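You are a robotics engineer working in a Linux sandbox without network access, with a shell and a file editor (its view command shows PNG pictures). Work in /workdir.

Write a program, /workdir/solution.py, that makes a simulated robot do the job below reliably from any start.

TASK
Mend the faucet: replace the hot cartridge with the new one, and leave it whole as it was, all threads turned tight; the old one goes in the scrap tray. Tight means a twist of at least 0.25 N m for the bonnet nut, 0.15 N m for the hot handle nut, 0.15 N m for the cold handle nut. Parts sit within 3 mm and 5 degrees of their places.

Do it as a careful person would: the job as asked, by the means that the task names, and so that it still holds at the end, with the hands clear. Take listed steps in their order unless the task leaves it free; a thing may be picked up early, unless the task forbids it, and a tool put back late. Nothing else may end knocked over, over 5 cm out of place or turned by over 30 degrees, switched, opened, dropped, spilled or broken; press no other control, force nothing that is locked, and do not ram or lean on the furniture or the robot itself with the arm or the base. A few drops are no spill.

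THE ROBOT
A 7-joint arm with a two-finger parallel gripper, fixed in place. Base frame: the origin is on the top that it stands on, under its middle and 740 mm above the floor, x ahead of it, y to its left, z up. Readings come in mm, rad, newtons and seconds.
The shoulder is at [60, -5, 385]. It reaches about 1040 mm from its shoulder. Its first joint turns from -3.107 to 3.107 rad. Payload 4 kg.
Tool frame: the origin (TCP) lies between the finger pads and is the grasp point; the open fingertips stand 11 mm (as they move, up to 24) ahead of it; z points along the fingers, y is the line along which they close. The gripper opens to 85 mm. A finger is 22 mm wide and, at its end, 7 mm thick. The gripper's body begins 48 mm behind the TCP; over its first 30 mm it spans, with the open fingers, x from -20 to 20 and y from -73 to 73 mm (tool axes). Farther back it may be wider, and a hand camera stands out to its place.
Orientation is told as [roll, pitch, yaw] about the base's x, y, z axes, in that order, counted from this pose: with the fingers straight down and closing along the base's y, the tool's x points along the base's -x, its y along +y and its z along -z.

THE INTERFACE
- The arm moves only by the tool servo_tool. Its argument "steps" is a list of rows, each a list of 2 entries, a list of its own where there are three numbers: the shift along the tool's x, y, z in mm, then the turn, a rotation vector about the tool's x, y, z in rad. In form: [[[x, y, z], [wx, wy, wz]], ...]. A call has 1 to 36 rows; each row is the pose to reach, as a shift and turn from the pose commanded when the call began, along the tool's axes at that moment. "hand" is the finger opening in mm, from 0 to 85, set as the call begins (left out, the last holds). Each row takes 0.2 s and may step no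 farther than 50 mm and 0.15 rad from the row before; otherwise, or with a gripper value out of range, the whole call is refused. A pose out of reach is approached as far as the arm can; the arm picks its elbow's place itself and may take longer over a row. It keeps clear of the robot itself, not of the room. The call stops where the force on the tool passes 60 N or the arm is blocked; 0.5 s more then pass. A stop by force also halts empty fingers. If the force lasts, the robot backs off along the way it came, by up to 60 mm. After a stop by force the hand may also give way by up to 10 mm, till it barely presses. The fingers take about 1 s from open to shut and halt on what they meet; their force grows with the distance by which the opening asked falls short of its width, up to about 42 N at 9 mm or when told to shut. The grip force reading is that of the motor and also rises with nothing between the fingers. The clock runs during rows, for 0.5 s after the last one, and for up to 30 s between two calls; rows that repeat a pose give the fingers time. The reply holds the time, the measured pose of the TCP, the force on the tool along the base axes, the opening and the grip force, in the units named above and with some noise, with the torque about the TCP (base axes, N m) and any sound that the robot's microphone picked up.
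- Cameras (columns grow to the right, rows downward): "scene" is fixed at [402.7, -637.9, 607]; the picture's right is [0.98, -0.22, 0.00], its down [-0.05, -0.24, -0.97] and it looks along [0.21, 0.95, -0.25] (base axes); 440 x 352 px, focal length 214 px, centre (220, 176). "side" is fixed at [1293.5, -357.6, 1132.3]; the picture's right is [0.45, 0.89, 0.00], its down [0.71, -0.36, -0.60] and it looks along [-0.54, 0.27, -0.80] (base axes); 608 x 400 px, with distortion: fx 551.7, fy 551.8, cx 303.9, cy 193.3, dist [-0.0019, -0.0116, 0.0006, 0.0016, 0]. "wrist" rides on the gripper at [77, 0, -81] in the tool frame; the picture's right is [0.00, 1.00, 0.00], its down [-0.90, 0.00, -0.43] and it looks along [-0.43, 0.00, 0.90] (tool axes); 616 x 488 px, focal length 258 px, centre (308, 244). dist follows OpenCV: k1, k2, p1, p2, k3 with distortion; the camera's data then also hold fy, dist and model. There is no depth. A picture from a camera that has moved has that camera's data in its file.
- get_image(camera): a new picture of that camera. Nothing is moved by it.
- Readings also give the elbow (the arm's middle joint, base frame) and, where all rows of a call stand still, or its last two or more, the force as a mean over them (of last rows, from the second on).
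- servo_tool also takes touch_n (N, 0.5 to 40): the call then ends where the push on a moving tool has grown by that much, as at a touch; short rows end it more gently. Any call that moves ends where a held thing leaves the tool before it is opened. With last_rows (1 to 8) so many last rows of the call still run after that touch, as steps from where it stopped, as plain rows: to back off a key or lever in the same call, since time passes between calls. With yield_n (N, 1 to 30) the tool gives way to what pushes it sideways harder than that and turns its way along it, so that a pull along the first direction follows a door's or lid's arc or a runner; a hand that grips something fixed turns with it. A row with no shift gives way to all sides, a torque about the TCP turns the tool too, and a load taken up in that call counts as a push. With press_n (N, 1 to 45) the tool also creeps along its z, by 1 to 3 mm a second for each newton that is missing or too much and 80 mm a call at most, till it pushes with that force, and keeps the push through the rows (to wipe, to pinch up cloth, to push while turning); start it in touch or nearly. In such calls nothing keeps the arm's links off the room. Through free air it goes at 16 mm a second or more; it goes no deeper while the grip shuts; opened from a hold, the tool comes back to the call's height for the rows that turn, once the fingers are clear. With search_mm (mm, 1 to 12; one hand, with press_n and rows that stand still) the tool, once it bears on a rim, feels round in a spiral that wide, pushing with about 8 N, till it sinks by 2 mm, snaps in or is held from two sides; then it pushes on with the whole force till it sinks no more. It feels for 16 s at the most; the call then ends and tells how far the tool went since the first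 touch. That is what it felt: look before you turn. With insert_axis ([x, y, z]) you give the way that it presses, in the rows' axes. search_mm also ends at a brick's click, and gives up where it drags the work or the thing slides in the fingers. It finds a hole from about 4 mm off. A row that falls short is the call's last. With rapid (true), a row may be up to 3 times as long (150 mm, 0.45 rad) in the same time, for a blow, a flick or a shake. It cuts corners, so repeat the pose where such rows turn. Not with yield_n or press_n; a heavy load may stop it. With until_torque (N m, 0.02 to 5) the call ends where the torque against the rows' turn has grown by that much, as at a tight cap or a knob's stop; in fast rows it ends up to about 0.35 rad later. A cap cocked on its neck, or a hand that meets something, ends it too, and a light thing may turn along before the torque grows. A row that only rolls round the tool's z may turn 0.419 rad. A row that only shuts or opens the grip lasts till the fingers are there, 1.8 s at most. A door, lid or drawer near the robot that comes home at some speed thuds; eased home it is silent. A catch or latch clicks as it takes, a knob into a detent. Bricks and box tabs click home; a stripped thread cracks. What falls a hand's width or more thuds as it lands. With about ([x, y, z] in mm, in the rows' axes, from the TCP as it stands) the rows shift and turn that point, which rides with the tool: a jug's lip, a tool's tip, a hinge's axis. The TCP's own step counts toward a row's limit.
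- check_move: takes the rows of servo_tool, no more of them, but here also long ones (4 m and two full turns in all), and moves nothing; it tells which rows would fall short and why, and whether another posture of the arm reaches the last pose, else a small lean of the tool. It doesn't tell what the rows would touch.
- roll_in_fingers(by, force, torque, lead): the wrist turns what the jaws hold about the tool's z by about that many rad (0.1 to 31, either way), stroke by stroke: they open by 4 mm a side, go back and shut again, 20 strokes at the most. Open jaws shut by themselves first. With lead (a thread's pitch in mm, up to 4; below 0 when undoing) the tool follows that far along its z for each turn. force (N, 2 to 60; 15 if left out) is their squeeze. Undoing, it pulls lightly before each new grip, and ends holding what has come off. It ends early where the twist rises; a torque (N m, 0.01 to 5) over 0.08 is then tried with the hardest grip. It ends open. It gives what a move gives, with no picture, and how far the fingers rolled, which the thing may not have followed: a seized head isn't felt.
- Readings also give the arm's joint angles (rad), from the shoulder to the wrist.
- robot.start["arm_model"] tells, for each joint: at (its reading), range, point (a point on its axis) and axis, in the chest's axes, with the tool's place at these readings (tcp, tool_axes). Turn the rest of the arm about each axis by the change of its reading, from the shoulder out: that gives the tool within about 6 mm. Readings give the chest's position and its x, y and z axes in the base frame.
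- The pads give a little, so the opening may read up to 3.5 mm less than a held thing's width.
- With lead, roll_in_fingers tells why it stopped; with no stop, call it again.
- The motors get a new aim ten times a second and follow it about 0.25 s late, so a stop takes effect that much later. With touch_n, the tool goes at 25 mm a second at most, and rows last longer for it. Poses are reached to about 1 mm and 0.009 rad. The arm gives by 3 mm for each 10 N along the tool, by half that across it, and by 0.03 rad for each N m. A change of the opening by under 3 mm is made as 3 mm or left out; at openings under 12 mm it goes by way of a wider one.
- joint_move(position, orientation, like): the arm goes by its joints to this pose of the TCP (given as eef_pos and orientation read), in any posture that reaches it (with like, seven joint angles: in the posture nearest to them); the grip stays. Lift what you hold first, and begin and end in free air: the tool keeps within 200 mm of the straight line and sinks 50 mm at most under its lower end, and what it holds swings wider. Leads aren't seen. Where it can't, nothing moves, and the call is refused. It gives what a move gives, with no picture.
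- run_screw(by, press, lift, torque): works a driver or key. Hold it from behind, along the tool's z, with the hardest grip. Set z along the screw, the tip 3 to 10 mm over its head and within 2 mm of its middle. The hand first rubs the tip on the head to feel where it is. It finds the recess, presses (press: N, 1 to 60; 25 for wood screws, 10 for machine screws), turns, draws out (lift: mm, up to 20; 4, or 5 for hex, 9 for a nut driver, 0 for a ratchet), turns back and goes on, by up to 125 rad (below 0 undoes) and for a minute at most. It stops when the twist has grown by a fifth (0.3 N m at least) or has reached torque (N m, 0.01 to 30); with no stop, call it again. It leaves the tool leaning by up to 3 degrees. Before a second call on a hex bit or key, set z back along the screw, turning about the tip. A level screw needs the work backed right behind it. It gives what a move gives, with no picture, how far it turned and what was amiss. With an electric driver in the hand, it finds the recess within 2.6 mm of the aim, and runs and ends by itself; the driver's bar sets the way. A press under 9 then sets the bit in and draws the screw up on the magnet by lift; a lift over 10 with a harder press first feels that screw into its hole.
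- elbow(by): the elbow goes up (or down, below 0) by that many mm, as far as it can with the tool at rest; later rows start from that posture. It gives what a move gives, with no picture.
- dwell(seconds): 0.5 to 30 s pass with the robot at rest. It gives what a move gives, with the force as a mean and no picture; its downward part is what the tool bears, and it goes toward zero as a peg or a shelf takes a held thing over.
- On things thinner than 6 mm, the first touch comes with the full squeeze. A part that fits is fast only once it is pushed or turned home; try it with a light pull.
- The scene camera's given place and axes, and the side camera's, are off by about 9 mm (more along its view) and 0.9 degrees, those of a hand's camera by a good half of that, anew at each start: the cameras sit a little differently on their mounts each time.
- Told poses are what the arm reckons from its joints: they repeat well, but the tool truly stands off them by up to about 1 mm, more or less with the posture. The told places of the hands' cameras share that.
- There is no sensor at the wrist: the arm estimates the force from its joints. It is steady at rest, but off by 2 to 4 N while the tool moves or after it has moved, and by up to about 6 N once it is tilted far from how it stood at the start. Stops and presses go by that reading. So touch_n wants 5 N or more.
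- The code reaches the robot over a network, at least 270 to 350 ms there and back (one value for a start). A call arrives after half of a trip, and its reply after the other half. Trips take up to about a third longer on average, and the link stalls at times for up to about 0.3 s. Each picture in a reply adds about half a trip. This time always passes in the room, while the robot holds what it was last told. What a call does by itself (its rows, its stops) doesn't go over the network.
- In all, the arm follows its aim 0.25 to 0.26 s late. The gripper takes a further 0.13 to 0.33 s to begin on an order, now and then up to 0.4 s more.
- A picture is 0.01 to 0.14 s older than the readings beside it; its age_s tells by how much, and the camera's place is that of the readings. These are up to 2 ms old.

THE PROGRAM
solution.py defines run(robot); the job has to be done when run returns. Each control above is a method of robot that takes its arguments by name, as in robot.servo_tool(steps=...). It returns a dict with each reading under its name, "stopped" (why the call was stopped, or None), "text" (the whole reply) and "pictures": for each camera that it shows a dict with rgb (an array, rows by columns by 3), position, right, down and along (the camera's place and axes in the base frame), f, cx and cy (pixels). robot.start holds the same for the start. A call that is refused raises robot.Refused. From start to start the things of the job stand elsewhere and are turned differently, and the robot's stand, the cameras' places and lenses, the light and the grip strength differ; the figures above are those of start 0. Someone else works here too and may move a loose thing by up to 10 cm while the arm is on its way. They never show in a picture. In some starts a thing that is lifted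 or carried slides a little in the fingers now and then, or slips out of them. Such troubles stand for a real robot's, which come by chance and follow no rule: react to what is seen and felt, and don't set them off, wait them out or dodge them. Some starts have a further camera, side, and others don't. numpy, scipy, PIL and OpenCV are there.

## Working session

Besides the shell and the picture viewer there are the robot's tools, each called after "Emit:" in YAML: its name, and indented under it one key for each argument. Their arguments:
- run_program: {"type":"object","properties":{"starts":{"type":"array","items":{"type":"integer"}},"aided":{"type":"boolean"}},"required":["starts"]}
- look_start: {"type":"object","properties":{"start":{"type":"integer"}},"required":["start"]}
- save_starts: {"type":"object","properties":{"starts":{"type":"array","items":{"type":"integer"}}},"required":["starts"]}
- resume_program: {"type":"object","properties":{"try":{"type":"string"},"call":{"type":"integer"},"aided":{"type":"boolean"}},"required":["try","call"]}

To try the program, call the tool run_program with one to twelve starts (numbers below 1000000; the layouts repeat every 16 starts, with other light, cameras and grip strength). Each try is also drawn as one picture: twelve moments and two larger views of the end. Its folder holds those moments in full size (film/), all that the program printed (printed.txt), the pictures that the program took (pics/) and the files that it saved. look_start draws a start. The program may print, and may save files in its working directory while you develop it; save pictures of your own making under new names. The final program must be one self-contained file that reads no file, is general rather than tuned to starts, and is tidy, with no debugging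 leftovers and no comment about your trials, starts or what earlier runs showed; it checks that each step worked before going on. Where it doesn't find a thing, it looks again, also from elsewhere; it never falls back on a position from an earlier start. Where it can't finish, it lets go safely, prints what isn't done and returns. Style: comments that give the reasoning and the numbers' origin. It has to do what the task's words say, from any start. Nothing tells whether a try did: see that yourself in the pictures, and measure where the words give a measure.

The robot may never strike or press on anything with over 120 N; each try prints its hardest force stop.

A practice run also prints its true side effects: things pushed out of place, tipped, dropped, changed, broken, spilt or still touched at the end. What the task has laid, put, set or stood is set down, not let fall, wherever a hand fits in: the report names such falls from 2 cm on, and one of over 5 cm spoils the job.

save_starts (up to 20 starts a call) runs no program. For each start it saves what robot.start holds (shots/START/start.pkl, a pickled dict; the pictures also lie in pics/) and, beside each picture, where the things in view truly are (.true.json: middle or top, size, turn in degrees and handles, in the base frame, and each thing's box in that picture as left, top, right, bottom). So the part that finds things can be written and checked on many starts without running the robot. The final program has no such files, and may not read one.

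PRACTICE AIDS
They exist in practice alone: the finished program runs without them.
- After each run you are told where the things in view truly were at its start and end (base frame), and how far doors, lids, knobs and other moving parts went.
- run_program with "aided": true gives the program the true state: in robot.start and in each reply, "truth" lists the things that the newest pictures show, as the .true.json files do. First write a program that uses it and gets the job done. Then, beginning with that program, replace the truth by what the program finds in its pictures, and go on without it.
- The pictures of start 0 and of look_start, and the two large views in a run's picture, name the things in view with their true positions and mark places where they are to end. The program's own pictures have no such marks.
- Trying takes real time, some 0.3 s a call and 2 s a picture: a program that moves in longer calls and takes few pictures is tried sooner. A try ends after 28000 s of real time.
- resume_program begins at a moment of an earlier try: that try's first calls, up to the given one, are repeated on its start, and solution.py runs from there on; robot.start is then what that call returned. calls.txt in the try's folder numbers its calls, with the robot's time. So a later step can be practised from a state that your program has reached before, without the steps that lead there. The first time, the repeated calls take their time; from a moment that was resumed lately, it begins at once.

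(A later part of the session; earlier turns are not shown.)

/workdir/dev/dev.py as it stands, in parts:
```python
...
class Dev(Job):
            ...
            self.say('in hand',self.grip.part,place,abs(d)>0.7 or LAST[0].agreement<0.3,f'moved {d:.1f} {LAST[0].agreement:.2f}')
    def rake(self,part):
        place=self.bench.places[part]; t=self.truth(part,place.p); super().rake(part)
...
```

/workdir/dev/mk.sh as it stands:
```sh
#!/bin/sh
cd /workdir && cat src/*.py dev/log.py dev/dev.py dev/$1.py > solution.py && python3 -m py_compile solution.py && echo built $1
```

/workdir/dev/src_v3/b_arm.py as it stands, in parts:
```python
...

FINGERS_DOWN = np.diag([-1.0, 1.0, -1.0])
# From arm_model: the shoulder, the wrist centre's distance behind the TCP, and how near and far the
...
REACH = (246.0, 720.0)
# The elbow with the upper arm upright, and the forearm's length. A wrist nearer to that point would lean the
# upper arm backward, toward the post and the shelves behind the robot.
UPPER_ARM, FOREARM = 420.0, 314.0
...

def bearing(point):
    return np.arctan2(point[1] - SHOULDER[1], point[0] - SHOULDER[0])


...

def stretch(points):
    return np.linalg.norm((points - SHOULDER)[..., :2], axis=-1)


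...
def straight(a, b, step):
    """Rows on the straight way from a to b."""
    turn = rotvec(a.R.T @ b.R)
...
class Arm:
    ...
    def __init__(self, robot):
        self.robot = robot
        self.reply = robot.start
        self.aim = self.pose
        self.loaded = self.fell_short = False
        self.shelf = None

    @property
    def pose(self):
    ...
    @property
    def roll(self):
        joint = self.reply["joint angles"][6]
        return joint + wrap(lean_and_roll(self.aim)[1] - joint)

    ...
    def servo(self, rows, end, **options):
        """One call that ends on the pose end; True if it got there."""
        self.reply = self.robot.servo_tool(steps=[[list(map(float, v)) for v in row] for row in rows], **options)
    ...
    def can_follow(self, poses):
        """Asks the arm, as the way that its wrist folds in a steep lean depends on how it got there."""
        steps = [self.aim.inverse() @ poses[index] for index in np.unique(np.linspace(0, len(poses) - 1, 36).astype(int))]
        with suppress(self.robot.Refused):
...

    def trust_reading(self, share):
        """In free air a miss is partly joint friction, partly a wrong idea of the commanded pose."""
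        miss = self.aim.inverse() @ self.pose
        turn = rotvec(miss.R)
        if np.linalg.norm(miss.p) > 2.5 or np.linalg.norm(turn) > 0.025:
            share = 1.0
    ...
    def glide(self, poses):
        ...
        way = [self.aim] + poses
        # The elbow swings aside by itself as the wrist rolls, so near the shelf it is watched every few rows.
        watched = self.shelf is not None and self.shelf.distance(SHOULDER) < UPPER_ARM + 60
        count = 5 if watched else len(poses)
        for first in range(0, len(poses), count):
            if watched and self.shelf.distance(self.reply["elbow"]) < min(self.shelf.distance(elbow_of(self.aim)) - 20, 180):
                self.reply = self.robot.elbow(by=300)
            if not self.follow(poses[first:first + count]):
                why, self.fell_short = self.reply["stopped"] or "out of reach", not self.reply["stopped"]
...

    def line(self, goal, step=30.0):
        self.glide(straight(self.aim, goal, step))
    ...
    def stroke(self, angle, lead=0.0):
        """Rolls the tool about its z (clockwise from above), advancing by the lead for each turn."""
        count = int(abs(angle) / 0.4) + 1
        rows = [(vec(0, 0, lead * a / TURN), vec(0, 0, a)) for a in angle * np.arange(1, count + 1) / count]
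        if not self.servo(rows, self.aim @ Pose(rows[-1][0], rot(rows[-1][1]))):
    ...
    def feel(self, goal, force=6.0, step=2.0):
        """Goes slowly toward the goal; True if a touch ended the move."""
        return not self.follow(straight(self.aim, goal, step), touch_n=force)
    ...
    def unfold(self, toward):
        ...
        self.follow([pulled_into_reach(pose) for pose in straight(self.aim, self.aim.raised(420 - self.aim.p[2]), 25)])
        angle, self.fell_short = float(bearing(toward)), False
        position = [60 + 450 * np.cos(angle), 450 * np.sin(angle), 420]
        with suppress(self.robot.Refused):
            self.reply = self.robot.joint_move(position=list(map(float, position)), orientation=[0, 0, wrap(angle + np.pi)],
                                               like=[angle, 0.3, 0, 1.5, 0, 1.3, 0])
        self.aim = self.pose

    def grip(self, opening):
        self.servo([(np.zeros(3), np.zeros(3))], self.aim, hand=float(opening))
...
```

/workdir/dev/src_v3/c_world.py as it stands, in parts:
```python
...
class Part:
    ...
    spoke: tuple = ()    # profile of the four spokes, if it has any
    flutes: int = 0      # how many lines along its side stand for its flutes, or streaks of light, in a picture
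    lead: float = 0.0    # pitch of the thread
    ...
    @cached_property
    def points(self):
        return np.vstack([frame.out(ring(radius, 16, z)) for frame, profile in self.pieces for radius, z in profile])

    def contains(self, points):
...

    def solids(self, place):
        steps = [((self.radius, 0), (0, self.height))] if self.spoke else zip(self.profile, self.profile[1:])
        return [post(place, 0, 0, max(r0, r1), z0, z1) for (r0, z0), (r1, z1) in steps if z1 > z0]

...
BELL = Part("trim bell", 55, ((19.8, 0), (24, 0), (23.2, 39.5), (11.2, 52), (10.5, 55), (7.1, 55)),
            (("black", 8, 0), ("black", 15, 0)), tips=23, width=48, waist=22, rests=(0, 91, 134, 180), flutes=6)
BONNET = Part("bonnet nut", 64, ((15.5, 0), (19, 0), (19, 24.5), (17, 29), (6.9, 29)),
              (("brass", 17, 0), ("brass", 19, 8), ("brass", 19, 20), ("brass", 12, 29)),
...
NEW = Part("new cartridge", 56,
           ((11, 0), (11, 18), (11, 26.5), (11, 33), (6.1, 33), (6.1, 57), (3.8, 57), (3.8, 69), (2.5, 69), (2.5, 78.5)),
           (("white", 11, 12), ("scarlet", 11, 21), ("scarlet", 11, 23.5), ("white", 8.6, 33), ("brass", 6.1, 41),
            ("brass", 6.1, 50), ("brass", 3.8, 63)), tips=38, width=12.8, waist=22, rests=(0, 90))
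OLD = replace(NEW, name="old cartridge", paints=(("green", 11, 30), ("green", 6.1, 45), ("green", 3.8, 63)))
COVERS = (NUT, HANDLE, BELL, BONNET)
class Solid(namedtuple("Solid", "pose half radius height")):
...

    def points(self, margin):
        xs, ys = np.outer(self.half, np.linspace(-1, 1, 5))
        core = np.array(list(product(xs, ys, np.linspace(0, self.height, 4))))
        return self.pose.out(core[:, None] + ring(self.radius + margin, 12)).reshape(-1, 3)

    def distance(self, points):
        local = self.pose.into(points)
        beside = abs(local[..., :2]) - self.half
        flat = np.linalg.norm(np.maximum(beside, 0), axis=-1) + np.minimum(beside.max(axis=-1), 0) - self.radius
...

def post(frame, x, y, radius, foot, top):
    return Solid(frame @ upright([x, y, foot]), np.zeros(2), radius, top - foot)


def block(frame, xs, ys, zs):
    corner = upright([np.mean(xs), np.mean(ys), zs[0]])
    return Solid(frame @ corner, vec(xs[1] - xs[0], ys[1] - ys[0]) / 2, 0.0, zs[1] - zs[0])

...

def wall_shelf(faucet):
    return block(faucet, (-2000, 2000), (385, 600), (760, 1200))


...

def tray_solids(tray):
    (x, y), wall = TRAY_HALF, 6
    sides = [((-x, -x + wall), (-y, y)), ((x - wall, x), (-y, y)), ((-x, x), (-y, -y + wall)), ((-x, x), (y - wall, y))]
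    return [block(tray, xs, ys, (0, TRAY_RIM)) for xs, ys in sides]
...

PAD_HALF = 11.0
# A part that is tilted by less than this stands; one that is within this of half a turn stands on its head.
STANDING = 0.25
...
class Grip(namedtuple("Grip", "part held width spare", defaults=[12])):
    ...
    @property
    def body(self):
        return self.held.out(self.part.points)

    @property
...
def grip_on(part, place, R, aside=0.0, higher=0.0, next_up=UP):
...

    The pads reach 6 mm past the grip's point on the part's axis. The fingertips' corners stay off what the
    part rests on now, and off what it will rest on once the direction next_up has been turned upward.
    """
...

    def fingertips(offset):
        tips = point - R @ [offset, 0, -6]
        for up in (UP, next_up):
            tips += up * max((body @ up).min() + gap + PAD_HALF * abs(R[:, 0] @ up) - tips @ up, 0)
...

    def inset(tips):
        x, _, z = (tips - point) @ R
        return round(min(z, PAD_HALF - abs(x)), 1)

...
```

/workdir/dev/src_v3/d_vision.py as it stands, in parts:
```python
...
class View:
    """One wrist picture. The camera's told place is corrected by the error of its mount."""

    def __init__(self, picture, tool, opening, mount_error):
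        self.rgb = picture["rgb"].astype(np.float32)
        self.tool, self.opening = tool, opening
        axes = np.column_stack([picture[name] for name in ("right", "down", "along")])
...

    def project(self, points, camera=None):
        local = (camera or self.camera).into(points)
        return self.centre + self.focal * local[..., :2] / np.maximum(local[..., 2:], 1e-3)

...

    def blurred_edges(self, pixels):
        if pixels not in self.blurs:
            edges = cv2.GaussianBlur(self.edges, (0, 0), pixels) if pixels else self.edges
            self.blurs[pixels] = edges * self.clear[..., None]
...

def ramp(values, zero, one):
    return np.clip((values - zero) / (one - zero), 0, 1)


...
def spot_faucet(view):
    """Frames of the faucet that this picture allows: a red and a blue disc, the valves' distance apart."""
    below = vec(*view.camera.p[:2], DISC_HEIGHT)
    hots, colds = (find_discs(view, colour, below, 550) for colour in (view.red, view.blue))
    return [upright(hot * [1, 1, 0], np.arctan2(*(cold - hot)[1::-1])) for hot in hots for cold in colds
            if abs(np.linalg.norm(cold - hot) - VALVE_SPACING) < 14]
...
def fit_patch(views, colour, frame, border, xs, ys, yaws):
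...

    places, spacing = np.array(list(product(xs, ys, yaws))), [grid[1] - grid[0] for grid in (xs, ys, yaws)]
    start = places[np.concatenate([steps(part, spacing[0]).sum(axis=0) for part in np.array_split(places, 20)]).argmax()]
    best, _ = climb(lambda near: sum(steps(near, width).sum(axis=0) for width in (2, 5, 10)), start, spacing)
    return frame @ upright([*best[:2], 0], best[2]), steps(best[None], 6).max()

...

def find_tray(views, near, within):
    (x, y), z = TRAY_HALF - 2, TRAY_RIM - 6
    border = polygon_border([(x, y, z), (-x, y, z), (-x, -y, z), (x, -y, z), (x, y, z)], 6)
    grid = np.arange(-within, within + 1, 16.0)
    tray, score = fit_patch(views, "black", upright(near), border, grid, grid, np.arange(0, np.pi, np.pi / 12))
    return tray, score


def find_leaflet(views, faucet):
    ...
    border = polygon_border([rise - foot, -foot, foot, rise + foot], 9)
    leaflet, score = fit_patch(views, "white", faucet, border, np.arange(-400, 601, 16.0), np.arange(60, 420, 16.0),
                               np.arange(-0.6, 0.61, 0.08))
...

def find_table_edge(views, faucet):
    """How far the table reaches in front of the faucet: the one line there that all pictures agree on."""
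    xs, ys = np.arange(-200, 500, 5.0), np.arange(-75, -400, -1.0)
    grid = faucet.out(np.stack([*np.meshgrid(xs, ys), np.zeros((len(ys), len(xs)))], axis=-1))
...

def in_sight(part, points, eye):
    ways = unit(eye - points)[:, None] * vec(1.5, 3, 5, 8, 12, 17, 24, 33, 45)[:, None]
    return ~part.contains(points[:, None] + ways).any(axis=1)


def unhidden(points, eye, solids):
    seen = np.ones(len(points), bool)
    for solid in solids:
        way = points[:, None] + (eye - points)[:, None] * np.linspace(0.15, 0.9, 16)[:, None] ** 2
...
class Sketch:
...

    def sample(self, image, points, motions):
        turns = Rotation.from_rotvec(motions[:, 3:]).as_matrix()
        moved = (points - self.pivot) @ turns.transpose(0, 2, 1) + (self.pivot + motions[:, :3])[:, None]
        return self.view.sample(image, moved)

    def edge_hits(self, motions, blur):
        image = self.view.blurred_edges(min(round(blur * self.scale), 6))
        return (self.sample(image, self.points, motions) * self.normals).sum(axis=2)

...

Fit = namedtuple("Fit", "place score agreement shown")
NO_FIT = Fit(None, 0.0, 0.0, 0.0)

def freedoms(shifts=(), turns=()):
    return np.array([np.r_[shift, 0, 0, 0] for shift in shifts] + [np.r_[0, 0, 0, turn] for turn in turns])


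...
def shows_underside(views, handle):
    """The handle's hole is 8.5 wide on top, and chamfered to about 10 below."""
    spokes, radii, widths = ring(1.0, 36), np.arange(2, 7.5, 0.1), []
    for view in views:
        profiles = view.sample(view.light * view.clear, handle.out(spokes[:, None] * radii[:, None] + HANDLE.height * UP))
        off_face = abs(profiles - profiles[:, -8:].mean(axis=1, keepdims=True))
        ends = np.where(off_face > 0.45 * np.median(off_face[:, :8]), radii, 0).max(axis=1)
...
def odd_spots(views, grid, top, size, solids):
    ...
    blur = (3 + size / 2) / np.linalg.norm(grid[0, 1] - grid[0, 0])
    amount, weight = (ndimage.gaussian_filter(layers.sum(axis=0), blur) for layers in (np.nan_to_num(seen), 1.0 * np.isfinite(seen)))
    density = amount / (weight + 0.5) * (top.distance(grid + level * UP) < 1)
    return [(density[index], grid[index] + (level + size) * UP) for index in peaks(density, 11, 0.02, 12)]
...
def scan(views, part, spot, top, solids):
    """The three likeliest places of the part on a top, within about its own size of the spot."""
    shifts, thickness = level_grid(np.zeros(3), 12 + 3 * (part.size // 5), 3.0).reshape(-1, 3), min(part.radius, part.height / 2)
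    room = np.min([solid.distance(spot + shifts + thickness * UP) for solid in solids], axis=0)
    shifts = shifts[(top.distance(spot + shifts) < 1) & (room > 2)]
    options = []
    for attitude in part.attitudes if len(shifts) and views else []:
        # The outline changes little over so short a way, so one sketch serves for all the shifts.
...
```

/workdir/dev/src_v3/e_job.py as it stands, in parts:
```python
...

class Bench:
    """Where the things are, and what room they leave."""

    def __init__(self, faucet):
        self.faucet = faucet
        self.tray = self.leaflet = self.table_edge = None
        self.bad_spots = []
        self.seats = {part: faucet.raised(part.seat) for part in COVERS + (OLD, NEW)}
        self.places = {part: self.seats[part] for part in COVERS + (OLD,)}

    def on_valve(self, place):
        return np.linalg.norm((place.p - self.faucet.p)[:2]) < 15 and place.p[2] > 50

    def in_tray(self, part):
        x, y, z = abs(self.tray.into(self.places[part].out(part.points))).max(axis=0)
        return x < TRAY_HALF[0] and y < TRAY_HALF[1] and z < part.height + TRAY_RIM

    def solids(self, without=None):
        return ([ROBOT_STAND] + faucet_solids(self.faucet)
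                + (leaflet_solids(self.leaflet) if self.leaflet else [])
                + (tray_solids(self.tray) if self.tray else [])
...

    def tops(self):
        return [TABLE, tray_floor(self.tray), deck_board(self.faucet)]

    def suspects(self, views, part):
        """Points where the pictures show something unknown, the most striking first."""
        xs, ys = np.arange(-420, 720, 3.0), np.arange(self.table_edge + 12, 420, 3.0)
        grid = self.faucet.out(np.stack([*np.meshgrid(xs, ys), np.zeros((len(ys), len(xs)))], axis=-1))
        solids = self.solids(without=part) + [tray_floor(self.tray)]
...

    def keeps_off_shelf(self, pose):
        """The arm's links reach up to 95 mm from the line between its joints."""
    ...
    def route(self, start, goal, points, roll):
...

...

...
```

```bash
cd /workdir; echo >> src/a_geometry.py; python3 - <<'E'
exec(open('dev/sub.py').read())
between('b','FINGERS_DOWN = np','# The elbow with','''# The tool's axes at orientation zero, and the wrist camera's place in the tool frame, as the robot's data tell.
FINGERS_DOWN = np.diag([-1.0, 1.0, -1.0])
CAMERA = vec(77, 0, -81)
# From arm_model: the shoulder, the wrist centre's distance behind the TCP, and how near and far the
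# elbow's range lets that centre be (243 and 735), less a margin.
SHOULDER = vec(60, 0, 385)
WRIST_BACK = 309.5
REACH = (246.0, 720.0)
''')
sub('b','''# The elbow with the upper arm upright, and the forearm's length. A wrist nearer to that point would lean the
# upper arm backward, toward the post and the shelves behind the robot.''','''# The links' lengths, and the elbow with the upper arm upright. A wrist that is nearer to that point than the
# forearm is long would lean the upper arm backward, toward the post and the shelves behind the robot.''')
sub('b','''def bearing(point):
''','''def bearing(point):
    """The point's direction from the shoulder, seen from above."""
''')
sub('b','''def stretch(points):
''','''def stretch(points):
    """The level distance of points from the shoulder."""
''')
sub('b','''    """Rows on the straight way from a to b."""''','''    """Rows on the straight way from a to b. They turn by 0.12 rad at most, of the 0.15 that a row may."""''')
sub('b','''    @property
    def pose(self):
''','''    @property
    def pose(self):
        """The tool's pose as last read."""
''')
sub('b','''    def roll(self):
''','''    def roll(self):
        """The tool's roll as lean_and_roll reckons it, but on the turn that the last joint is really on."""
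''')
sub('b','''        self.reply = robot.start
        self.aim = self.pose
        self.loaded = self.fell_short = False
        self.shelf = None
''','''        self.reply = robot.start
        self.aim = self.pose        # the pose last commanded
        self.loaded = False         # whether the fingers are meant to hold something
        self.fell_short = False     # whether the present posture has failed to reach a pose
        self.shelf = None           # the solid that the elbow has to keep off
''')
sub('b','''        """One call that ends on the pose end; True if it got there."""''','''        """One call that ends on the pose end; True if it got there. Fingers that shut have lost their load."""''')
between('b','        steps = [self.aim.inverse() @ poses[index]','    def trust_reading','''        picks = np.unique(np.linspace(0, len(poses) - 1, 36).astype(int))
        steps = [self.aim.inverse() @ poses[index] for index in picks]
        with suppress(self.robot.Refused):
            reply = self.robot.check_move(steps=[[step.p.tolist(), rotvec(step.R).tolist()] for step in steps])
            return "fall short" not in reply["text"]
        return False

''')
sub('b','''        """In free air a miss is partly joint friction, partly a wrong idea of the commanded pose."""''','''        """In free air a miss is partly joint friction, partly a wrong idea of the commanded pose.

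        Friction leaves about 1 mm and 0.009 rad, so a miss of nearly three times that is all of the second kind.
        """''')
between('b','        # The elbow swings aside by itself','            if not self.follow(poses[first','''        # The elbow swings aside by itself as the wrist rolls, so near the shelf it is watched every few rows.
        watched = self.shelf is not None and self.shelf.distance(SHOULDER) < UPPER_ARM + 60
        count = 5 if watched else len(poses)
        for first in range(0, len(poses), count):
            if watched:
                self.mind_elbow()
''')
sub('b','''    def line(self, goal, step=30.0):''','''    def mind_elbow(self):
        """Raises the elbow again if it has swung toward the shelf, to within a link's thickness of touching."""
        if self.shelf.distance(self.reply["elbow"]) < min(self.shelf.distance(elbow_of(self.aim)) - 20, 180):
            self.reply = self.robot.elbow(by=300)

    def line(self, goal, step=30.0):''')
sub('b','''        """Rolls the tool about its z (clockwise from above), advancing by the lead for each turn."""
''','''        """Rolls the tool about its z (clockwise from above), advancing by the lead for each turn."""
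        # A row that only rolls may turn by 0.419 rad.
''')
sub('b','''        """Goes slowly toward the goal; True if a touch ended the move."""''','''        """Goes slowly toward the goal; True if a touch ended the move. The force reading wanders by 4 N."""''')
between('b','        angle, self.fell_short =','    def grip(self','''        angle, self.fell_short = float(bearing(toward)), False
        position = SHOULDER + vec(450 * np.cos(angle), 450 * np.sin(angle), 35)
        with suppress(self.robot.Refused):
            self.reply = self.robot.joint_move(position=position.tolist(), orientation=[0, 0, wrap(angle + np.pi)],
                                               like=[angle, 0.3, 0, 1.5, 0, 1.3, 0])
        self.aim = self.pose

''')
# ---- c
sub('c','''    flutes: int = 0      # how many lines along its side stand for its flutes, or streaks of light, in a picture''','''    flutes: int = 0      # how many lines along its side stand for its flutes or its streaks of light''')
sub('c','''    def points(self):
        return np.vstack([frame''','''    def points(self):
        """Points on all its rims."""
        return np.vstack([frame''')
sub('c','''    def solids(self, place):
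''','''    def solids(self, place):
        """Cylinders that enclose it at this place."""
''')
sub('c','''(("black", 8, 0), ("black", 15, 0)), tips=23, width=48, waist=22, rests=(0, 91, 134, 180), flutes=6)''','''(("black", 8, 0), ("black", 15, 0)),
            tips=23, width=48, waist=22, rests=(0, 91, 134, 180), flutes=6)''')
sub('c','''           ((11, 0), (11, 18), (11, 26.5), (11, 33), (6.1, 33), (6.1, 57), (3.8, 57), (3.8, 69), (2.5, 69), (2.5, 78.5)),''','''           ((11, 0), (11, 18), (11, 26.5), (11, 33), (6.1, 33), (6.1, 57), (3.8, 57), (3.8, 69), (2.5, 69),
            (2.5, 78.5)),''')
sub('c','''("brass", 3.8, 63)), tips=38,''','''("brass", 3.8, 63)),
           tips=38,''')
sub('c','''OLD = replace(NEW,''','''# The old cartridge has the same shape, but is green with verdigris.
OLD = replace(NEW,''')
sub('c','''    def points(self, margin):
''','''    def points(self, margin):
        """Points whose hull is the prism, widened by the margin."""
''')
sub('c','''    def distance(self, points):
''','''    def distance(self, points):
        """How far the points are from it; below zero inside."""
''')
sub('c','''def post(frame, x, y, radius, foot, top):
''','''def post(frame, x, y, radius, foot, top):
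    """A cylinder along the frame's z axis."""
''')
sub('c','''def block(frame, xs, ys, zs):
''','''def block(frame, xs, ys, zs):
    """A box over these ranges of the frame."""
''')
sub('c','''def wall_shelf(faucet):
''','''def wall_shelf(faucet):
    """The shelves on the wall behind the faucet; they hang at the elbow's height."""
''')
sub('c','''def tray_solids(tray):
''','''def tray_solids(tray):
    """The tray's four walls."""
''')
sub('c','''PAD_HALF = 11.0
''','''# A finger is 22 wide.
PAD_HALF = 11.0
''')
sub('c','''    def body(self):
''','''    def body(self):
        """The part's points in the tool frame."""
''')
sub('c','''    The pads reach 6 mm past the grip's point on the part's axis. The fingertips' corners stay off what the
    part rests on now, and off what it will rest on once the direction next_up has been turned upward.''','''    The pads reach 6 mm past the grip's point on the part's axis, or sit aside or higher by so much. The
    fingertips' corners stay off what the part rests on now, and off what it will rest on once the direction
    next_up has been turned upward.''')
sub('c','''    def inset(tips):
''','''    def inset(tips):
        """How far inside the pads' border the grip's point lies."""
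''')
sub('c','''    def fingertips(offset):
''','''    def fingertips(offset):
        """The point between the fingertips, this far to one side of the grip's point."""
''')
# ---- d
sub('d','''    """One wrist picture. The camera's told place is corrected by the error of its mount."""''','''    """One wrist picture. The camera's told place is corrected by the error of its mount.

    Brightness and colour cast differ from camera to camera, so the colour maps are scaled by the wood of the
    table. Each ramps from 0 to 1 in the gap between its own material's value and that of the next one.
    """''')
sub('d','''    def project(self, points, camera=None):
''','''    def project(self, points, camera=None):
        """The pixels that show these points."""
''')
sub('d','''    def blurred_edges(self, pixels):
''','''    def blurred_edges(self, pixels):
        """The edges, spread so that an outline finds them from this far off."""
''')
sub('d','''def ramp(values, zero, one):
''','''def ramp(values, zero, one):
    """0 up to the value zero, 1 from the value one on, and linear between them."""
''')
sub('d','''    """Frames of the faucet that this picture allows: a red and a blue disc, the valves' distance apart."""''','''    """Frames of the faucet that this picture allows: a red and a blue disc, the valves' distance apart.

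    Before it is calibrated, the camera's mount can put that distance off by a centimetre.
    """''')
between('d','    places, spacing = np.array(list(product(xs','    best, _ = climb(lambda near','''    places, spacing = np.array(list(product(xs, ys, yaws))), [grid[1] - grid[0] for grid in (xs, ys, yaws)]
    scores = np.concatenate([steps(some, spacing[0]).sum(axis=0) for some in np.array_split(places, 20)])
    start = places[scores.argmax()]
''')
sub('d','''def find_tray(views, near, within):
''','''def find_tray(views, near, within):
    """The black tray's frame, and its score. Its border is taken a little under the rim."""
''')
sub('d','''    tray, score = fit_patch(views, "black", upright(near), border, grid, grid, np.arange(0, np.pi, np.pi / 12))
    return tray, score
''','''    return fit_patch(views, "black", upright(near), border, grid, grid, np.arange(0, np.pi, np.pi / 12))
''')
between('d','    leaflet, score = fit_patch(views, "white"','\n\ndef find_table_edge','''    return fit_patch(views, "white", faucet, border, np.arange(-400, 601, 16.0), np.arange(60, 420, 16.0),
                     np.arange(-0.6, 0.61, 0.08))
''')
sub('d','''def in_sight(part, points, eye):
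''','''def in_sight(part, points, eye):
    """Which of the part's own points it does not hide from the eye."""
''')
sub('d','''def unhidden(points, eye, solids):
''','''def unhidden(points, eye, solids):
    """Which points no solid hides from the eye."""
''')
sub('d','''    def sample(self, image, points, motions):
''','''    def sample(self, image, points, motions):
        """The image at the points, in one row for each motion."""
''')
sub('d','''    def edge_hits(self, motions, blur):
''','''    def edge_hits(self, motions, blur):
        """Up to 1 where an edge runs along the outline, down to -1 where one crosses it; the blur is in mm."""
''')
sub('d','''Fit = namedtuple("Fit"''','''# A place for a part, its score, the share of the outline in view that is matched, and the share that is in view.
Fit = namedtuple("Fit"''')
sub('d','''def freedoms(shifts=(), turns=()):
''','''def freedoms(shifts=(), turns=()):
    """The shifts and the turns as rows of motions."""
''')
sub('d','''        profiles = view.sample(view.light * view.clear, handle.out(spokes[:, None] * radii[:, None] + HANDLE.height * UP))
''','''        profiles = view.sample(view.light * view.clear, rays)
''')
sub('d','''    spokes, radii, widths = ring(1.0, 36), np.arange(2, 7.5, 0.1), []
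''','''    radii, widths = np.arange(2, 7.5, 0.1), []
    rays = handle.out(ring(1.0, 36)[:, None] * radii[:, None] + HANDLE.height * UP)
''')
sub('d','''    amount, weight = (ndimage.gaussian_filter(layers.sum(axis=0), blur) for layers in (np.nan_to_num(seen), 1.0 * np.isfinite(seen)))
''','''    amount = ndimage.gaussian_filter(np.nansum(seen, axis=0), blur)
    weight = ndimage.gaussian_filter(np.isfinite(seen).sum(axis=0, dtype=float), blur)
''')
sub('d','''    shifts, thickness = level_grid(np.zeros(3), 12 + 3 * (part.size // 5), 3.0).reshape(-1, 3), min(part.radius, part.height / 2)
''','''    shifts = level_grid(np.zeros(3), 12 + 3 * (part.size // 5), 3.0).reshape(-1, 3)
    thickness = min(part.radius, part.height / 2)
''')
# ---- e
sub('e','''class Bench:
    """Where the things are, and what room they leave."""

    def __init__(self, faucet):
        self.faucet = faucet
        self.tray = self.leaflet = self.table_edge = None
        self.bad_spots = []
        self.seats = {part: faucet.raised(part.seat) for part in COVERS + (OLD, NEW)}
        self.places = {part: self.seats[part] for part in COVERS + (OLD,)}
''','''class Bench:
    """Where the things are, and what room they leave."""

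    def __init__(self, faucet):
        self.faucet = faucet
        self.tray = self.leaflet = self.table_edge = None
        # Where the parts belong, and where those are that are neither held nor lost.
        self.seats = {part: faucet.raised(part.seat) for part in COVERS + (OLD, NEW)}
        self.places = {part: self.seats[part] for part in COVERS + (OLD,)}
        # Spots on the table from where a part could not be taken directly.
        self.bad_spots = []
''')
sub('e','''    def in_tray(self, part):
''','''    def in_tray(self, part):
        """All of it is within the walls."""
''')
sub('e','''    def solids(self, without=None):
''','''    def solids(self, without=None):
        """All that stands on the table, but for one part."""
''')
sub('e','''    def tops(self):
        return [TABLE, tray_floor(self.tray), deck_board(self.faucet)]

''','''    def tops(self):
        """What a fallen part can lie on."""
        return [TABLE, tray_floor(self.tray), deck_board(self.faucet)]

    # -- recognising

''')
sub('e','''    def keeps_off_shelf(self, pose):''','''    # -- ways for the hand

    def keeps_off_shelf(self, pose):''')
sub('e','''        """Rows up, across and down, as low as the things on the way allow."""''','''        """Rows up, across and down for the points that ride on the tool, as low as the things on the way allow."""''')
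sub('e','''        """A pose that shows the point just beyond the fingertips, from this far or as near as there is room."""
''','''        """A pose that shows the point just beyond the fingertips, from this far or as near as there is room."""
''')
sub('e','''    def plan(self, part, place, lean,''','''    # -- grips

    def plan(self, part, place, lean,''')
sub('e','''        kinds += sorted(product(LEANS, asides, highers), key=lambda kind: abs(kind[0]) + abs(kind[1]) / 25 + kind[2] / 30)
''','''        kinds += sorted(product(LEANS, asides, highers), key=lambda kind: np.abs(kind) @ [1, 1 / 25, 1 / 30])
''')
sub('e','''        return np.min([solid.distance(level + height * UP) for solid in solids for height in (5, 45)]
                      + [self.faucet.into(level)[:, 1] - self.table_edge, stretch(level) - 240, 730 - stretch(level)], axis=0)
''','''        limits = [self.faucet.into(level)[:, 1] - self.table_edge, stretch(level) - 240, 730 - stretch(level)]
        return np.min([solid.distance(level + height * UP) for solid in solids for height in (5, 45)] + limits, axis=0)
''')
between('e','    def stances(self','        options = []\n        for spin','''    # -- places to put things

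    def stances(self, grip, place):
        """Tool poses with the held part at the place, at any yaw that will do, best first: (pose, room)."""
        # The handle and the bell go back turned as they were, unless the wrist cannot turn that far.
        as_it_was = grip.part in (HANDLE, BELL) and self.on_valve(place)
        count, weight = 4 if as_it_was and grip.part.spoke else 24, 6 if as_it_was else 1
''')
sub('e','''            room = min(clearance(solids, rows, hand_points(round(grip.width))), clearance(solids, rows, grip.body) + 4, 8)
''','''            room = min(clearance(solids, rows, hand), clearance(solids, rows, grip.body) + 4, 8)
''')
sub('e','''        start, solids, options = start.raised(3), self.solids(), []
''','''        start, solids, hand, options = start.raised(3), self.solids(), hand_points(round(grip.width)), []
''')
sub('e','''# The share of its outline that a part's edges must match.
MATCH = 0.25
# The score that earns a close look, and the score there for each mm of a part's size: half of that in shadow.
''','''# The share of its outline that a part's edges must match; it is 0.3 to 0.7 where the part is.
MATCH = 0.25
# The score that earns a close look, and the score that counts there, for each mm of a part's size. That is
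# half of what a part has in shadow.
''')
sub('e','''class Job:
    def __init__''','''class Job:
    """The robot at its work."""

    def __init__''')
sub('e','''    # -- looking

    def route(self, goal):
''','''    # -- moving and looking

    def route(self, goal):
        """Rows to the goal that keep the hand, and what it holds, off all things."""
''')
sub('e','''    def travel(self, goal):
''','''    def travel(self, goal):
        """Goes to the goal through free air, with the arm in its plain posture."""
''')
sub('e','''            stops = [pulled_into_reach(pose.raised(SLIDE + 5)), pose.raised(-4), pulled_into_reach(pose.backed(grip.way_in if grip else 30))]
            return self.arm.can_follow(self.route(stops[0]) + straight(*stops[:2], 15) + straight(*stops[1:], 15))
''','''            above, below = pulled_into_reach(pose.raised(SLIDE + 5)), pose.raised(-4)
            out = pulled_into_reach(pose.backed(grip.way_in if grip else 30))
            return self.arm.can_follow(self.route(above) + straight(above, below, 15) + straight(below, out, 15))
''')
sub('e','''    def look_from(self, pose):
''','''    def look_from(self, pose):
        """Until the faucet is found there is no plan of the table; the poses then are high over everything."""
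''')
sub('e','''    def look_round(self, point, distance):
''','''    def look_round(self, point, distance):
        """Pictures of the point from three sides, as far as there is room for the hand."""
''')
between('e','    def survey(self','    def find_tray(self','''    def survey(self, views):
        """Finds the rest, first in the pictures from high up."""
        bench = self.bench
        bench.table_edge = find_table_edge(views, bench.faucet)
        self.find_leaflet(views)
        self.find_tray(views, bench.faucet.out([150, 50, 0]), 450)
        if not self.find_in(views, NEW, []):
            self.search(NEW, bench.faucet.out([250, 0, 0]))

    def find_leaflet(self, views):
        """It only has to be kept clear of, so the job goes on if further looks show none either."""
        faucet = self.bench.faucet
        closer = ([self.look_from(hand_over(faucet.out([x, 120, 0]), HIGH))] for x in (200, -50))
        for leaflet, score in (find_leaflet(pictures, faucet) for pictures in chain([views], closer)):
            if score > 0.3:
                self.bench.leaflet = leaflet
                return

''')
sub('e','''    def find_tray(self, views, near, within):
''','''    def find_tray(self, views, near, within):
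        """Seeks the tray near a point in these pictures, then from elsewhere. Half its border has to show."""
''')
sub('e','''    def relocate(self, part):
''','''    def relocate(self, part):
        """Looks closely at the part's noted place, and searches if it is not there."""
''')
sub('e','''    def hover(self, pose, grip):
''','''    def hover(self, pose, grip):
        """Opens the fingers and brings them just short of the part."""
''')
sub('e','''    def close_on(self, width):
''','''    def close_on(self, width):
        """Shuts the fingers; the opening tells whether they have the part. The pads give by up to 3.5 mm."""
''')
sub('e','''    def carry(self, grip, rest):
''','''    def carry(self, grip, rest):
        """From here on the part rides with the hand."""
''')
sub('e','''    def let_go(self, place):
''','''    def let_go(self, place):
        """Leaves the held part at this place, and draws the fingers off it."""
''')
sub('e','''            plans = [(plan for plan in self.bench.plans(part, places[part]) if self.manages(plan.pose, plan.grip)) for _ in range(2)]
            plan = next(chain(filter(suits, plans[0]), plans[1]), None)
''','''            plan = next(chain(filter(suits, self.plans(part)), self.plans(part)), None)
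''')
sub('e','''    def approach(self, part, suits):
        """Comes to rest just over the part, wherever it has got to, and returns the plan for taking it."""
''','''    def plans(self, part):
        return (plan for plan in self.bench.plans(part, self.bench.places[part]) if self.manages(plan.pose, plan.grip))

    def approach(self, part, suits):
        """Comes to rest just over the part, wherever it has got to, and returns the plan for taking it.

        That is the first plan that suits, or else the first of all. A loose part can be moved by someone else
        while the hand is on its way, so it is looked at once more from there.
        """
''')
sub('e','''    def lift_off(self):
''','''    def lift_off(self):
        """Raises the held part clear of where it sat."""
''')
sub('e','''    def on_thread(self, part, place, roll):
''','''    def on_thread(self, part, place, roll):
        """The tool's pose on a threaded part with the wrist at this roll, and the grip."""
''')
sub('e','''        """Tightens until the nut twice running stands more than its twist; less more if the pads slip."""
''','''        """Tightens until the nut twice running stands 1.6 times the task's twist; 1.2 times if the pads slip."""
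''')
sub('e','''    def take_off(self, part):
''','''    def take_off(self, part):
        """Brings a cover from the faucet to the table, unless it has fallen there."""
''')
sub('e','''    def scrap(self, part):
''','''    def scrap(self, part):
        """Sets the part down in the tray, with a grip that reaches there."""
''')
sub('e','''            return not turns(plan.rest) or self.first_manageable(self.bench.parkings(plan.grip, plan.rest, plan.pose.p), plan.grip)
''','''            parkings = self.bench.parkings(plan.grip, plan.rest, plan.pose.p)
            return not turns(plan.rest) or self.first_manageable(parkings, plan.grip)
''')
sub('e','''    def fit(self, part):
''','''    def fit(self, part):
        """Puts a part on the valve, screws or presses it home, and checks that it is there."""
''')
sub('e','''        self.arm.follow(straight(self.arm.aim, back, 10) + straight(back, pulled_into_reach(back.raised(max(HIGH - back.p[2], 0))), 20))
''','''        high = pulled_into_reach(back.raised(max(HIGH - back.p[2], 0)))
        self.arm.follow(straight(self.arm.aim, back, 10) + straight(back, high, 20))
''')
sub('e','''def run(robot):
''','''def run(robot):
    """Does the job, or as much of it as can be done, and leaves the hand clear."""
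''')
E
cat src/*.py > /tmp/all.py; awk 'length>120{print FILENAME":"FNR": "$0}' /tmp/all.py; python3 -m py_compile /tmp/all.py; wc /tmp/all.py; grep -n "^# ---" -B3 -A3 /tmp/all.py | head -80
```

```text
 2017 12395 99538 /tmp/all.py
33-    """A grip that missed or was lost, or a thing that was not where it had been: worth another try."""
34-
35-
36:# ---------------------------------------------------------------------------------------- geometry
37-
38-
39-def vec(*values):
--
120-    return np.column_stack([radius * np.cos(angles), radius * np.sin(angles), np.full(count, height)])
121-
122-
123:# --------------------------------------------------------------------------------------------- arm
124-
125-# The tool's axes at orientation zero, and the wrist camera's place in the tool frame, as the robot's data tell.
126-FINGERS_DOWN = np.diag([-1.0, 1.0, -1.0])
--
400-        return self.robot.get_image(camera="wrist")["pictures"]["wrist"]
401-
402-
403:# ------------------------------------------------------------------------------------------ things
404-
405-# The faucet's frame stands on the table under the hot valve; x points to the cold one, y away from
406-# the spout. The sizes of the faucet, its parts, the tray and the leaflet are measured on the things.
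--
684-    return pose, Grip(part, pose.inverse() @ place, width)
685-
686-
687:# ------------------------------------------------------------------------------------------ vision
688-
689-class View:
690-    """One wrist picture. The camera's told place is corrected by the error of its mount.
--
1116-    return [place for _, place in sorted(options, key=lambda option: -option[0])[:3]]
1117-
1118-
1119:# ---------------------------------------------------------------------------------------- planning
1120-
1121-# What the hand keeps from other things: where there is room, where there is enough, and at the least.
1122-ROOMY, ENOUGH, TIGHT = 15.0, 5.0, 2.0
--
1423-        return [start] + max(options, key=lambda option: option[0])[1]
1424-
1425-
1426:# --------------------------------------------------------------------------------------------- job
1427-
1428-# Both threads take four turns. A stroke of the wrist goes from this roll to its opposite.
1429-THREAD_TURNS, STROKE_ROLL = 4, 2.2
```

```bash
cd /workdir; python3 - <<'E'
exec(open('dev/sub.py').read())
sub('e','''    def survey(self, views):
        """Finds the rest, first in the pictures from high up."""
        bench = self.bench
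''','''    def survey(self):
        """Finds the faucet, and then the rest, first in the pictures that were taken from high up."""
        views = self.find_faucet()
        bench = self.bench
''')
between('e','    def persist(self','    def stand_clear','''    def persist(self, name, step, *parts):
        """Runs a step; after a mishap it frees the hand, finds the step's part again and starts over."""
        self.part = parts[0] if parts else None
        for attempt in range(12):
            try:
                if attempt:
                    # A part that has fallen needs a moment to come to rest.
                    self.arm.wait(2)
                    near = self.arm.pose.p
                    if not self.free_hand() and self.part:
                        self.search(self.part, near)
                return step(*parts)
            except Mishap as mishap:
                print(f"While {name}: {mishap}.")
        raise Failure("twelve attempts went wrong")

    def steps(self):
        """The job: what each step is called, the step, and its part."""
        return ([("finding the things", self.survey)]
                + [(f"taking off the {part.name}", self.take_off, part) for part in COVERS]
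                + [("scrapping the old cartridge", self.scrap, OLD)]
                + [(f"fitting the {part.name}", self.fit, part) for part in (NEW,) + COVERS[::-1]]
                + [("checking the cold handle nut", self.check_cold)])

''')
between('e','    try:\n        job.survey',None,'''    try:
        while to_do:
            job.persist(*to_do[0])
            to_do.pop(0)
        print("The faucet is mended.")
    except Exception as problem:  # whatever it was, the hand still has to let go safely
        print(f"Stopped: {problem}. Not done: {', '.join(name for name, *_ in to_do)}.")
    job.stand_clear()
''')
sub('e','''        with suppress(Failure, self.arm.robot.Refused):
            if self.grip:''','''        with suppress(Exception):
            if self.grip:''')
s=open('dev/t8.py').read()
s=s.replace("self.persist(self.exercise,part)","self.persist('x '+part.name,self.exercise,part)").replace("def persist(self,step,*parts):","def persist(self,name,step,*parts):").replace("super().persist(step,*parts)","super().persist(name,step,*parts)").replace("steps()[:4]","steps()[:5]").replace("SEED=1; ORDER='hnocbhnocb'","SEED=2; ORDER='ohncbohn'")
open('dev/t8.py','w').write(s)
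s=open('dev/dev.py').read()
s=s.replace("    def rake(self,part):","""    def persist(self,*a):
        try: return super().persist(*a)
        except Failure: raise
        except Exception:
            import traceback; traceback.print_exc(); raise
    def rake(self,part):""")
open('dev/dev.py','w').write(s)
E
sh dev/mk.sh t8
```

```text
built t8
```

Emit:
run_program:
  starts: [4,9]
  aided: true

```text
start 4: the program ran to its end; ended at 1402 s after 698 calls; force stops 0; side effects: none; picture: runs/035_start4/film.png
truly, at the start (base frame, mm): new cartridge middle [624.0, -139.0, 40.0], turned 163.0 degrees; trim bell middle [679.0, -312.0, 83.0], turned 135.0 degrees; cross handle middle [679.0, -312.0, 121.0], turned 135.0 degrees; trim bell middle [537.0, -169.0, 83.0], turned 135.0 degrees; cross handle middle [537.0, -169.0, 121.0], turned 135.0 degrees; hot handle nut middle [679.0, -312.0, 135.0], turned 135.0 degrees; cold handle nut middle [537.0, -169.0, 135.0], turned 135.0 degrees; scrap tray inside top [324.0, -51.0, 4.0], turned 173.0 degrees; scrap tray middle [324.0, -51.0, 14.0], turned 173.0 degrees
truly, at the end (base frame, mm): new cartridge middle [624.0, -139.0, 40.0], turned 163.0 degrees; trim bell middle [529.0, -475.0, 28.0], turned 135.0 degrees; cross handle middle [874.0, -480.0, 7.0], turned 13.0 degrees; trim bell middle [537.0, -169.0, 83.0], turned 135.0 degrees; cross handle middle [537.0, -169.0, 121.0], turned 135.0 degrees; bonnet nut middle [445.0, -285.0, 15.0], turned -166.0 degrees; hot handle nut middle [335.0, -278.0, 7.0], turned -170.0 degrees; cold handle nut middle [537.0, -169.0, 135.0], turned 135.0 degrees; hot cartridge middle [679.0, -312.0, 96.0], turned 135.0 degrees; scrap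 tray inside top [324.0, -51.0, 4.0], turned 173.0 degrees; leaflet middle [321.0, -545.0, 133.0], turned 130.0 degrees; scrap tray middle [324.0, -51.0, 14.0], turned 173.0 degrees
vs 2 0.54 shown 1.00
While x cross handle: it slipped out of the fingers.
  535 examine cross handle off [-0.0, -1.0, 2.0] t 180 vs 176 0.46 163
  535 make room cross handle [-257.0, -18.0, 5.0]
  535 FAILED cross handle the hand cannot get at the cross handle
   cycle 433 cross handle 194 s
While x handle nut: test drop.
  604 park handle nut 180 -> 90
  653 park handle nut 90 -> 0
While x handle nut: the arm was stopped in free air: stopped in row 3: the arm was blocked (upper arm on something outside); the commanded pose is now the measured one.
While x handle nut: the arm was stopped in free air: stopped in row 3: the arm was blocked (upper arm on something outside); the commanded pose is now the measured one.
While x handle nut: the arm was stopped in free air: stopped in row 6: the arm was blocked (upper arm on something outside); the commanded pose is now the measured one.
While x handle nut: the arm was stopped in free air: stopped in row 6: the arm was blocked (upper arm on something outside); the commanded pose is now the measured one.
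While x handle nut: the arm was stopped in free air: stopped in row 6: the arm was blocked (upper arm on something outside); the commanded pose is now the measured one.
While x handle nut: the arm was stopped in free air: stopped in row 6: the arm was blocked (upper arm on something outside); the commanded pose is now the measured one.
While x handle nut: the arm was stopped in free air: stopped in row 6: the arm was blocked (upper arm on something outside); the commanded pose is now the measured one.
While x handle nut: the arm was stopped in free air: stopped in row 5: the arm was blocked (upper arm on something outside); the commanded pose is now the measured one.
While x handle nut: the arm was stopped in free air: stopped in row 5: the arm was blocked (upper arm on something outside); the commanded pose is now the measured one.
While x handle nut: the arm was stopped in free air: stopped in row 5: the arm was blocked (upper arm on something outside); the commanded pose is now the measured one.
While x handle nut: the arm was stopped in free air: stopped in row 5: the arm was blocked (upper arm on something outside); the commanded pose is now the measured one.
  690 FAILED handle nut twelve attempts went wrong
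Stopped: the arm was stopped in free air: stopped in row 5: the arm was blocked (upper arm on something outside); the commanded pose is now the measured one. Not done: x, x, x, x, x, x.
calls 698 cpu 114

start 9: the program ran to its end; ended at 2738 s after 1364 calls; force stops 0; side effects: none; picture: runs/035_start9/film.png
truly, at the start (base frame, mm): new cartridge middle [398.0, 254.0, 40.0], turned 173.0 degrees; trim bell middle [395.0, 169.0, 83.0], turned 45.0 degrees; cross handle middle [395.0, 169.0, 121.0], turned 45.0 degrees; trim bell middle [538.0, 312.0, 83.0], turned 45.0 degrees; cross handle middle [538.0, 312.0, 121.0], turned 45.0 degrees; hot handle nut middle [395.0, 169.0, 135.0], turned 45.0 degrees; cold handle nut middle [538.0, 312.0, 135.0], turned 45.0 degrees; scrap tray inside top [714.0, 430.0, 4.0], turned 74.0 degrees; leaflet middle [277.0, 392.0, 133.0], turned 45.0 degrees
truly, at the end (base frame, mm): new cartridge middle [612.0, 426.0, 11.0], turned 45.0 degrees; trim bell middle [326.0, 33.0, 28.0], turned 170.0 degrees; cross handle middle [538.0, 479.0, 7.0], turned 58.0 degrees; trim bell middle [538.0, 312.0, 83.0], turned 45.0 degrees; cross handle middle [538.0, 312.0, 121.0], turned 45.0 degrees; bonnet nut middle [602.0, 473.0, 20.0], turned 171.0 degrees; hot handle nut middle [527.0, 338.0, 12.0], turned -169.0 degrees; cold handle nut middle [538.0, 312.0, 135.0], turned 45.0 degrees; hot cartridge middle [395.0, 169.0, 96.0], turned 45.0 degrees; scrap tray inside top [714.0, 430.0, 4.0], turned 74.0 degrees; leaflet middle [276.0, 393.0, 133.0], turned 44.0 degrees; scrap tray middle [714.0, 430.0, 14.0], turned 74.0 degrees
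While x bonnet nut: test drop.
While x bonnet nut: the fingers closed to 0 mm, not to 38.
  312 park bonnet nut 180 -> 180
  356 park bonnet nut 180 -> 90
  400 park bonnet nut 90 -> 90
  431 park bonnet nut 90 -> 0
   cycle 190 bonnet nut 569 s
While x cross handle: test drop.
   cycle 474 cross handle 168 s
While x handle nut: test drop.
  614 EXAMINE NO handle nut off [199.0, 445.0, 5.0] t 90 vs 180 0.08 -64
  654 EXAMINE NO handle nut off [104.0, 196.0, -48.0] t 90 vs 0 0.19 34
  669 EXAMINE NO handle nut off [-122.0, -42.0, -0.0] t 90 vs 90 0.07 7
  669 FAILED handle nut search budget {'name': 'hot handle nut', 'centre': [527.0, 338.0, 12.0], 'size': [25.0, 25.0, 14.0], 'yaw': -169.0, 'tilt': 90, 'foot_top_z': [-2.0, 27.0]}
   cycle 555 handle nut 217 s
While x new cartridge: test drop.
  763 EXAMINE NO new cartridge off [157.0, 271.0, -62.0] t 50 vs 0 0.44 136
  777 EXAMINE NO new cartridge off [-1.0, 6.0, 22.0] t 50 vs 90 0.17 26
  813 FAILED new cartridge search budget {'name': 'new cartridge', 'centre': [552.0, 440.0, 33.0], 'size': [22.0, 22.0, 79.0], 'yaw': 176.0, 'tilt': 50, 'foot_top_z': [-3.0, 69.0]}
   cycle 671 new cartridge 289 s
While x trim bell: test drop.
   cycle 815 trim bell 143 s
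While x bonnet nut: test drop.
  966 TRACK LOST bonnet nut [-2.85, 0.14, 1.0]
   cycle 887 bonnet nut 201 s
While x cross handle: test drop.
  1063 park cross handle 180 -> 180
  1099 park cross handle 180 -> 180
  1129 park cross handle 180 -> 180
  1159 park cross handle 180 -> 180
  1188 park cross handle 180 -> 180
  1216 park cross handle 180 -> 180
  1254 park cross handle 180 -> 180
  1260 track cross handle off [-0.0, -0.0, 0.0] t 180 vs 180 0.32 shown 1.00
  1285 park cross handle 180 -> 180
  1292 track cross handle [645.0, 266.0, 7.0] t 180 0.30 shown 1.00
  1316 park cross handle 180 -> 76
   cycle 989 cross handle 753 s
The faucet is mended.
calls 1364 cpu 305
```

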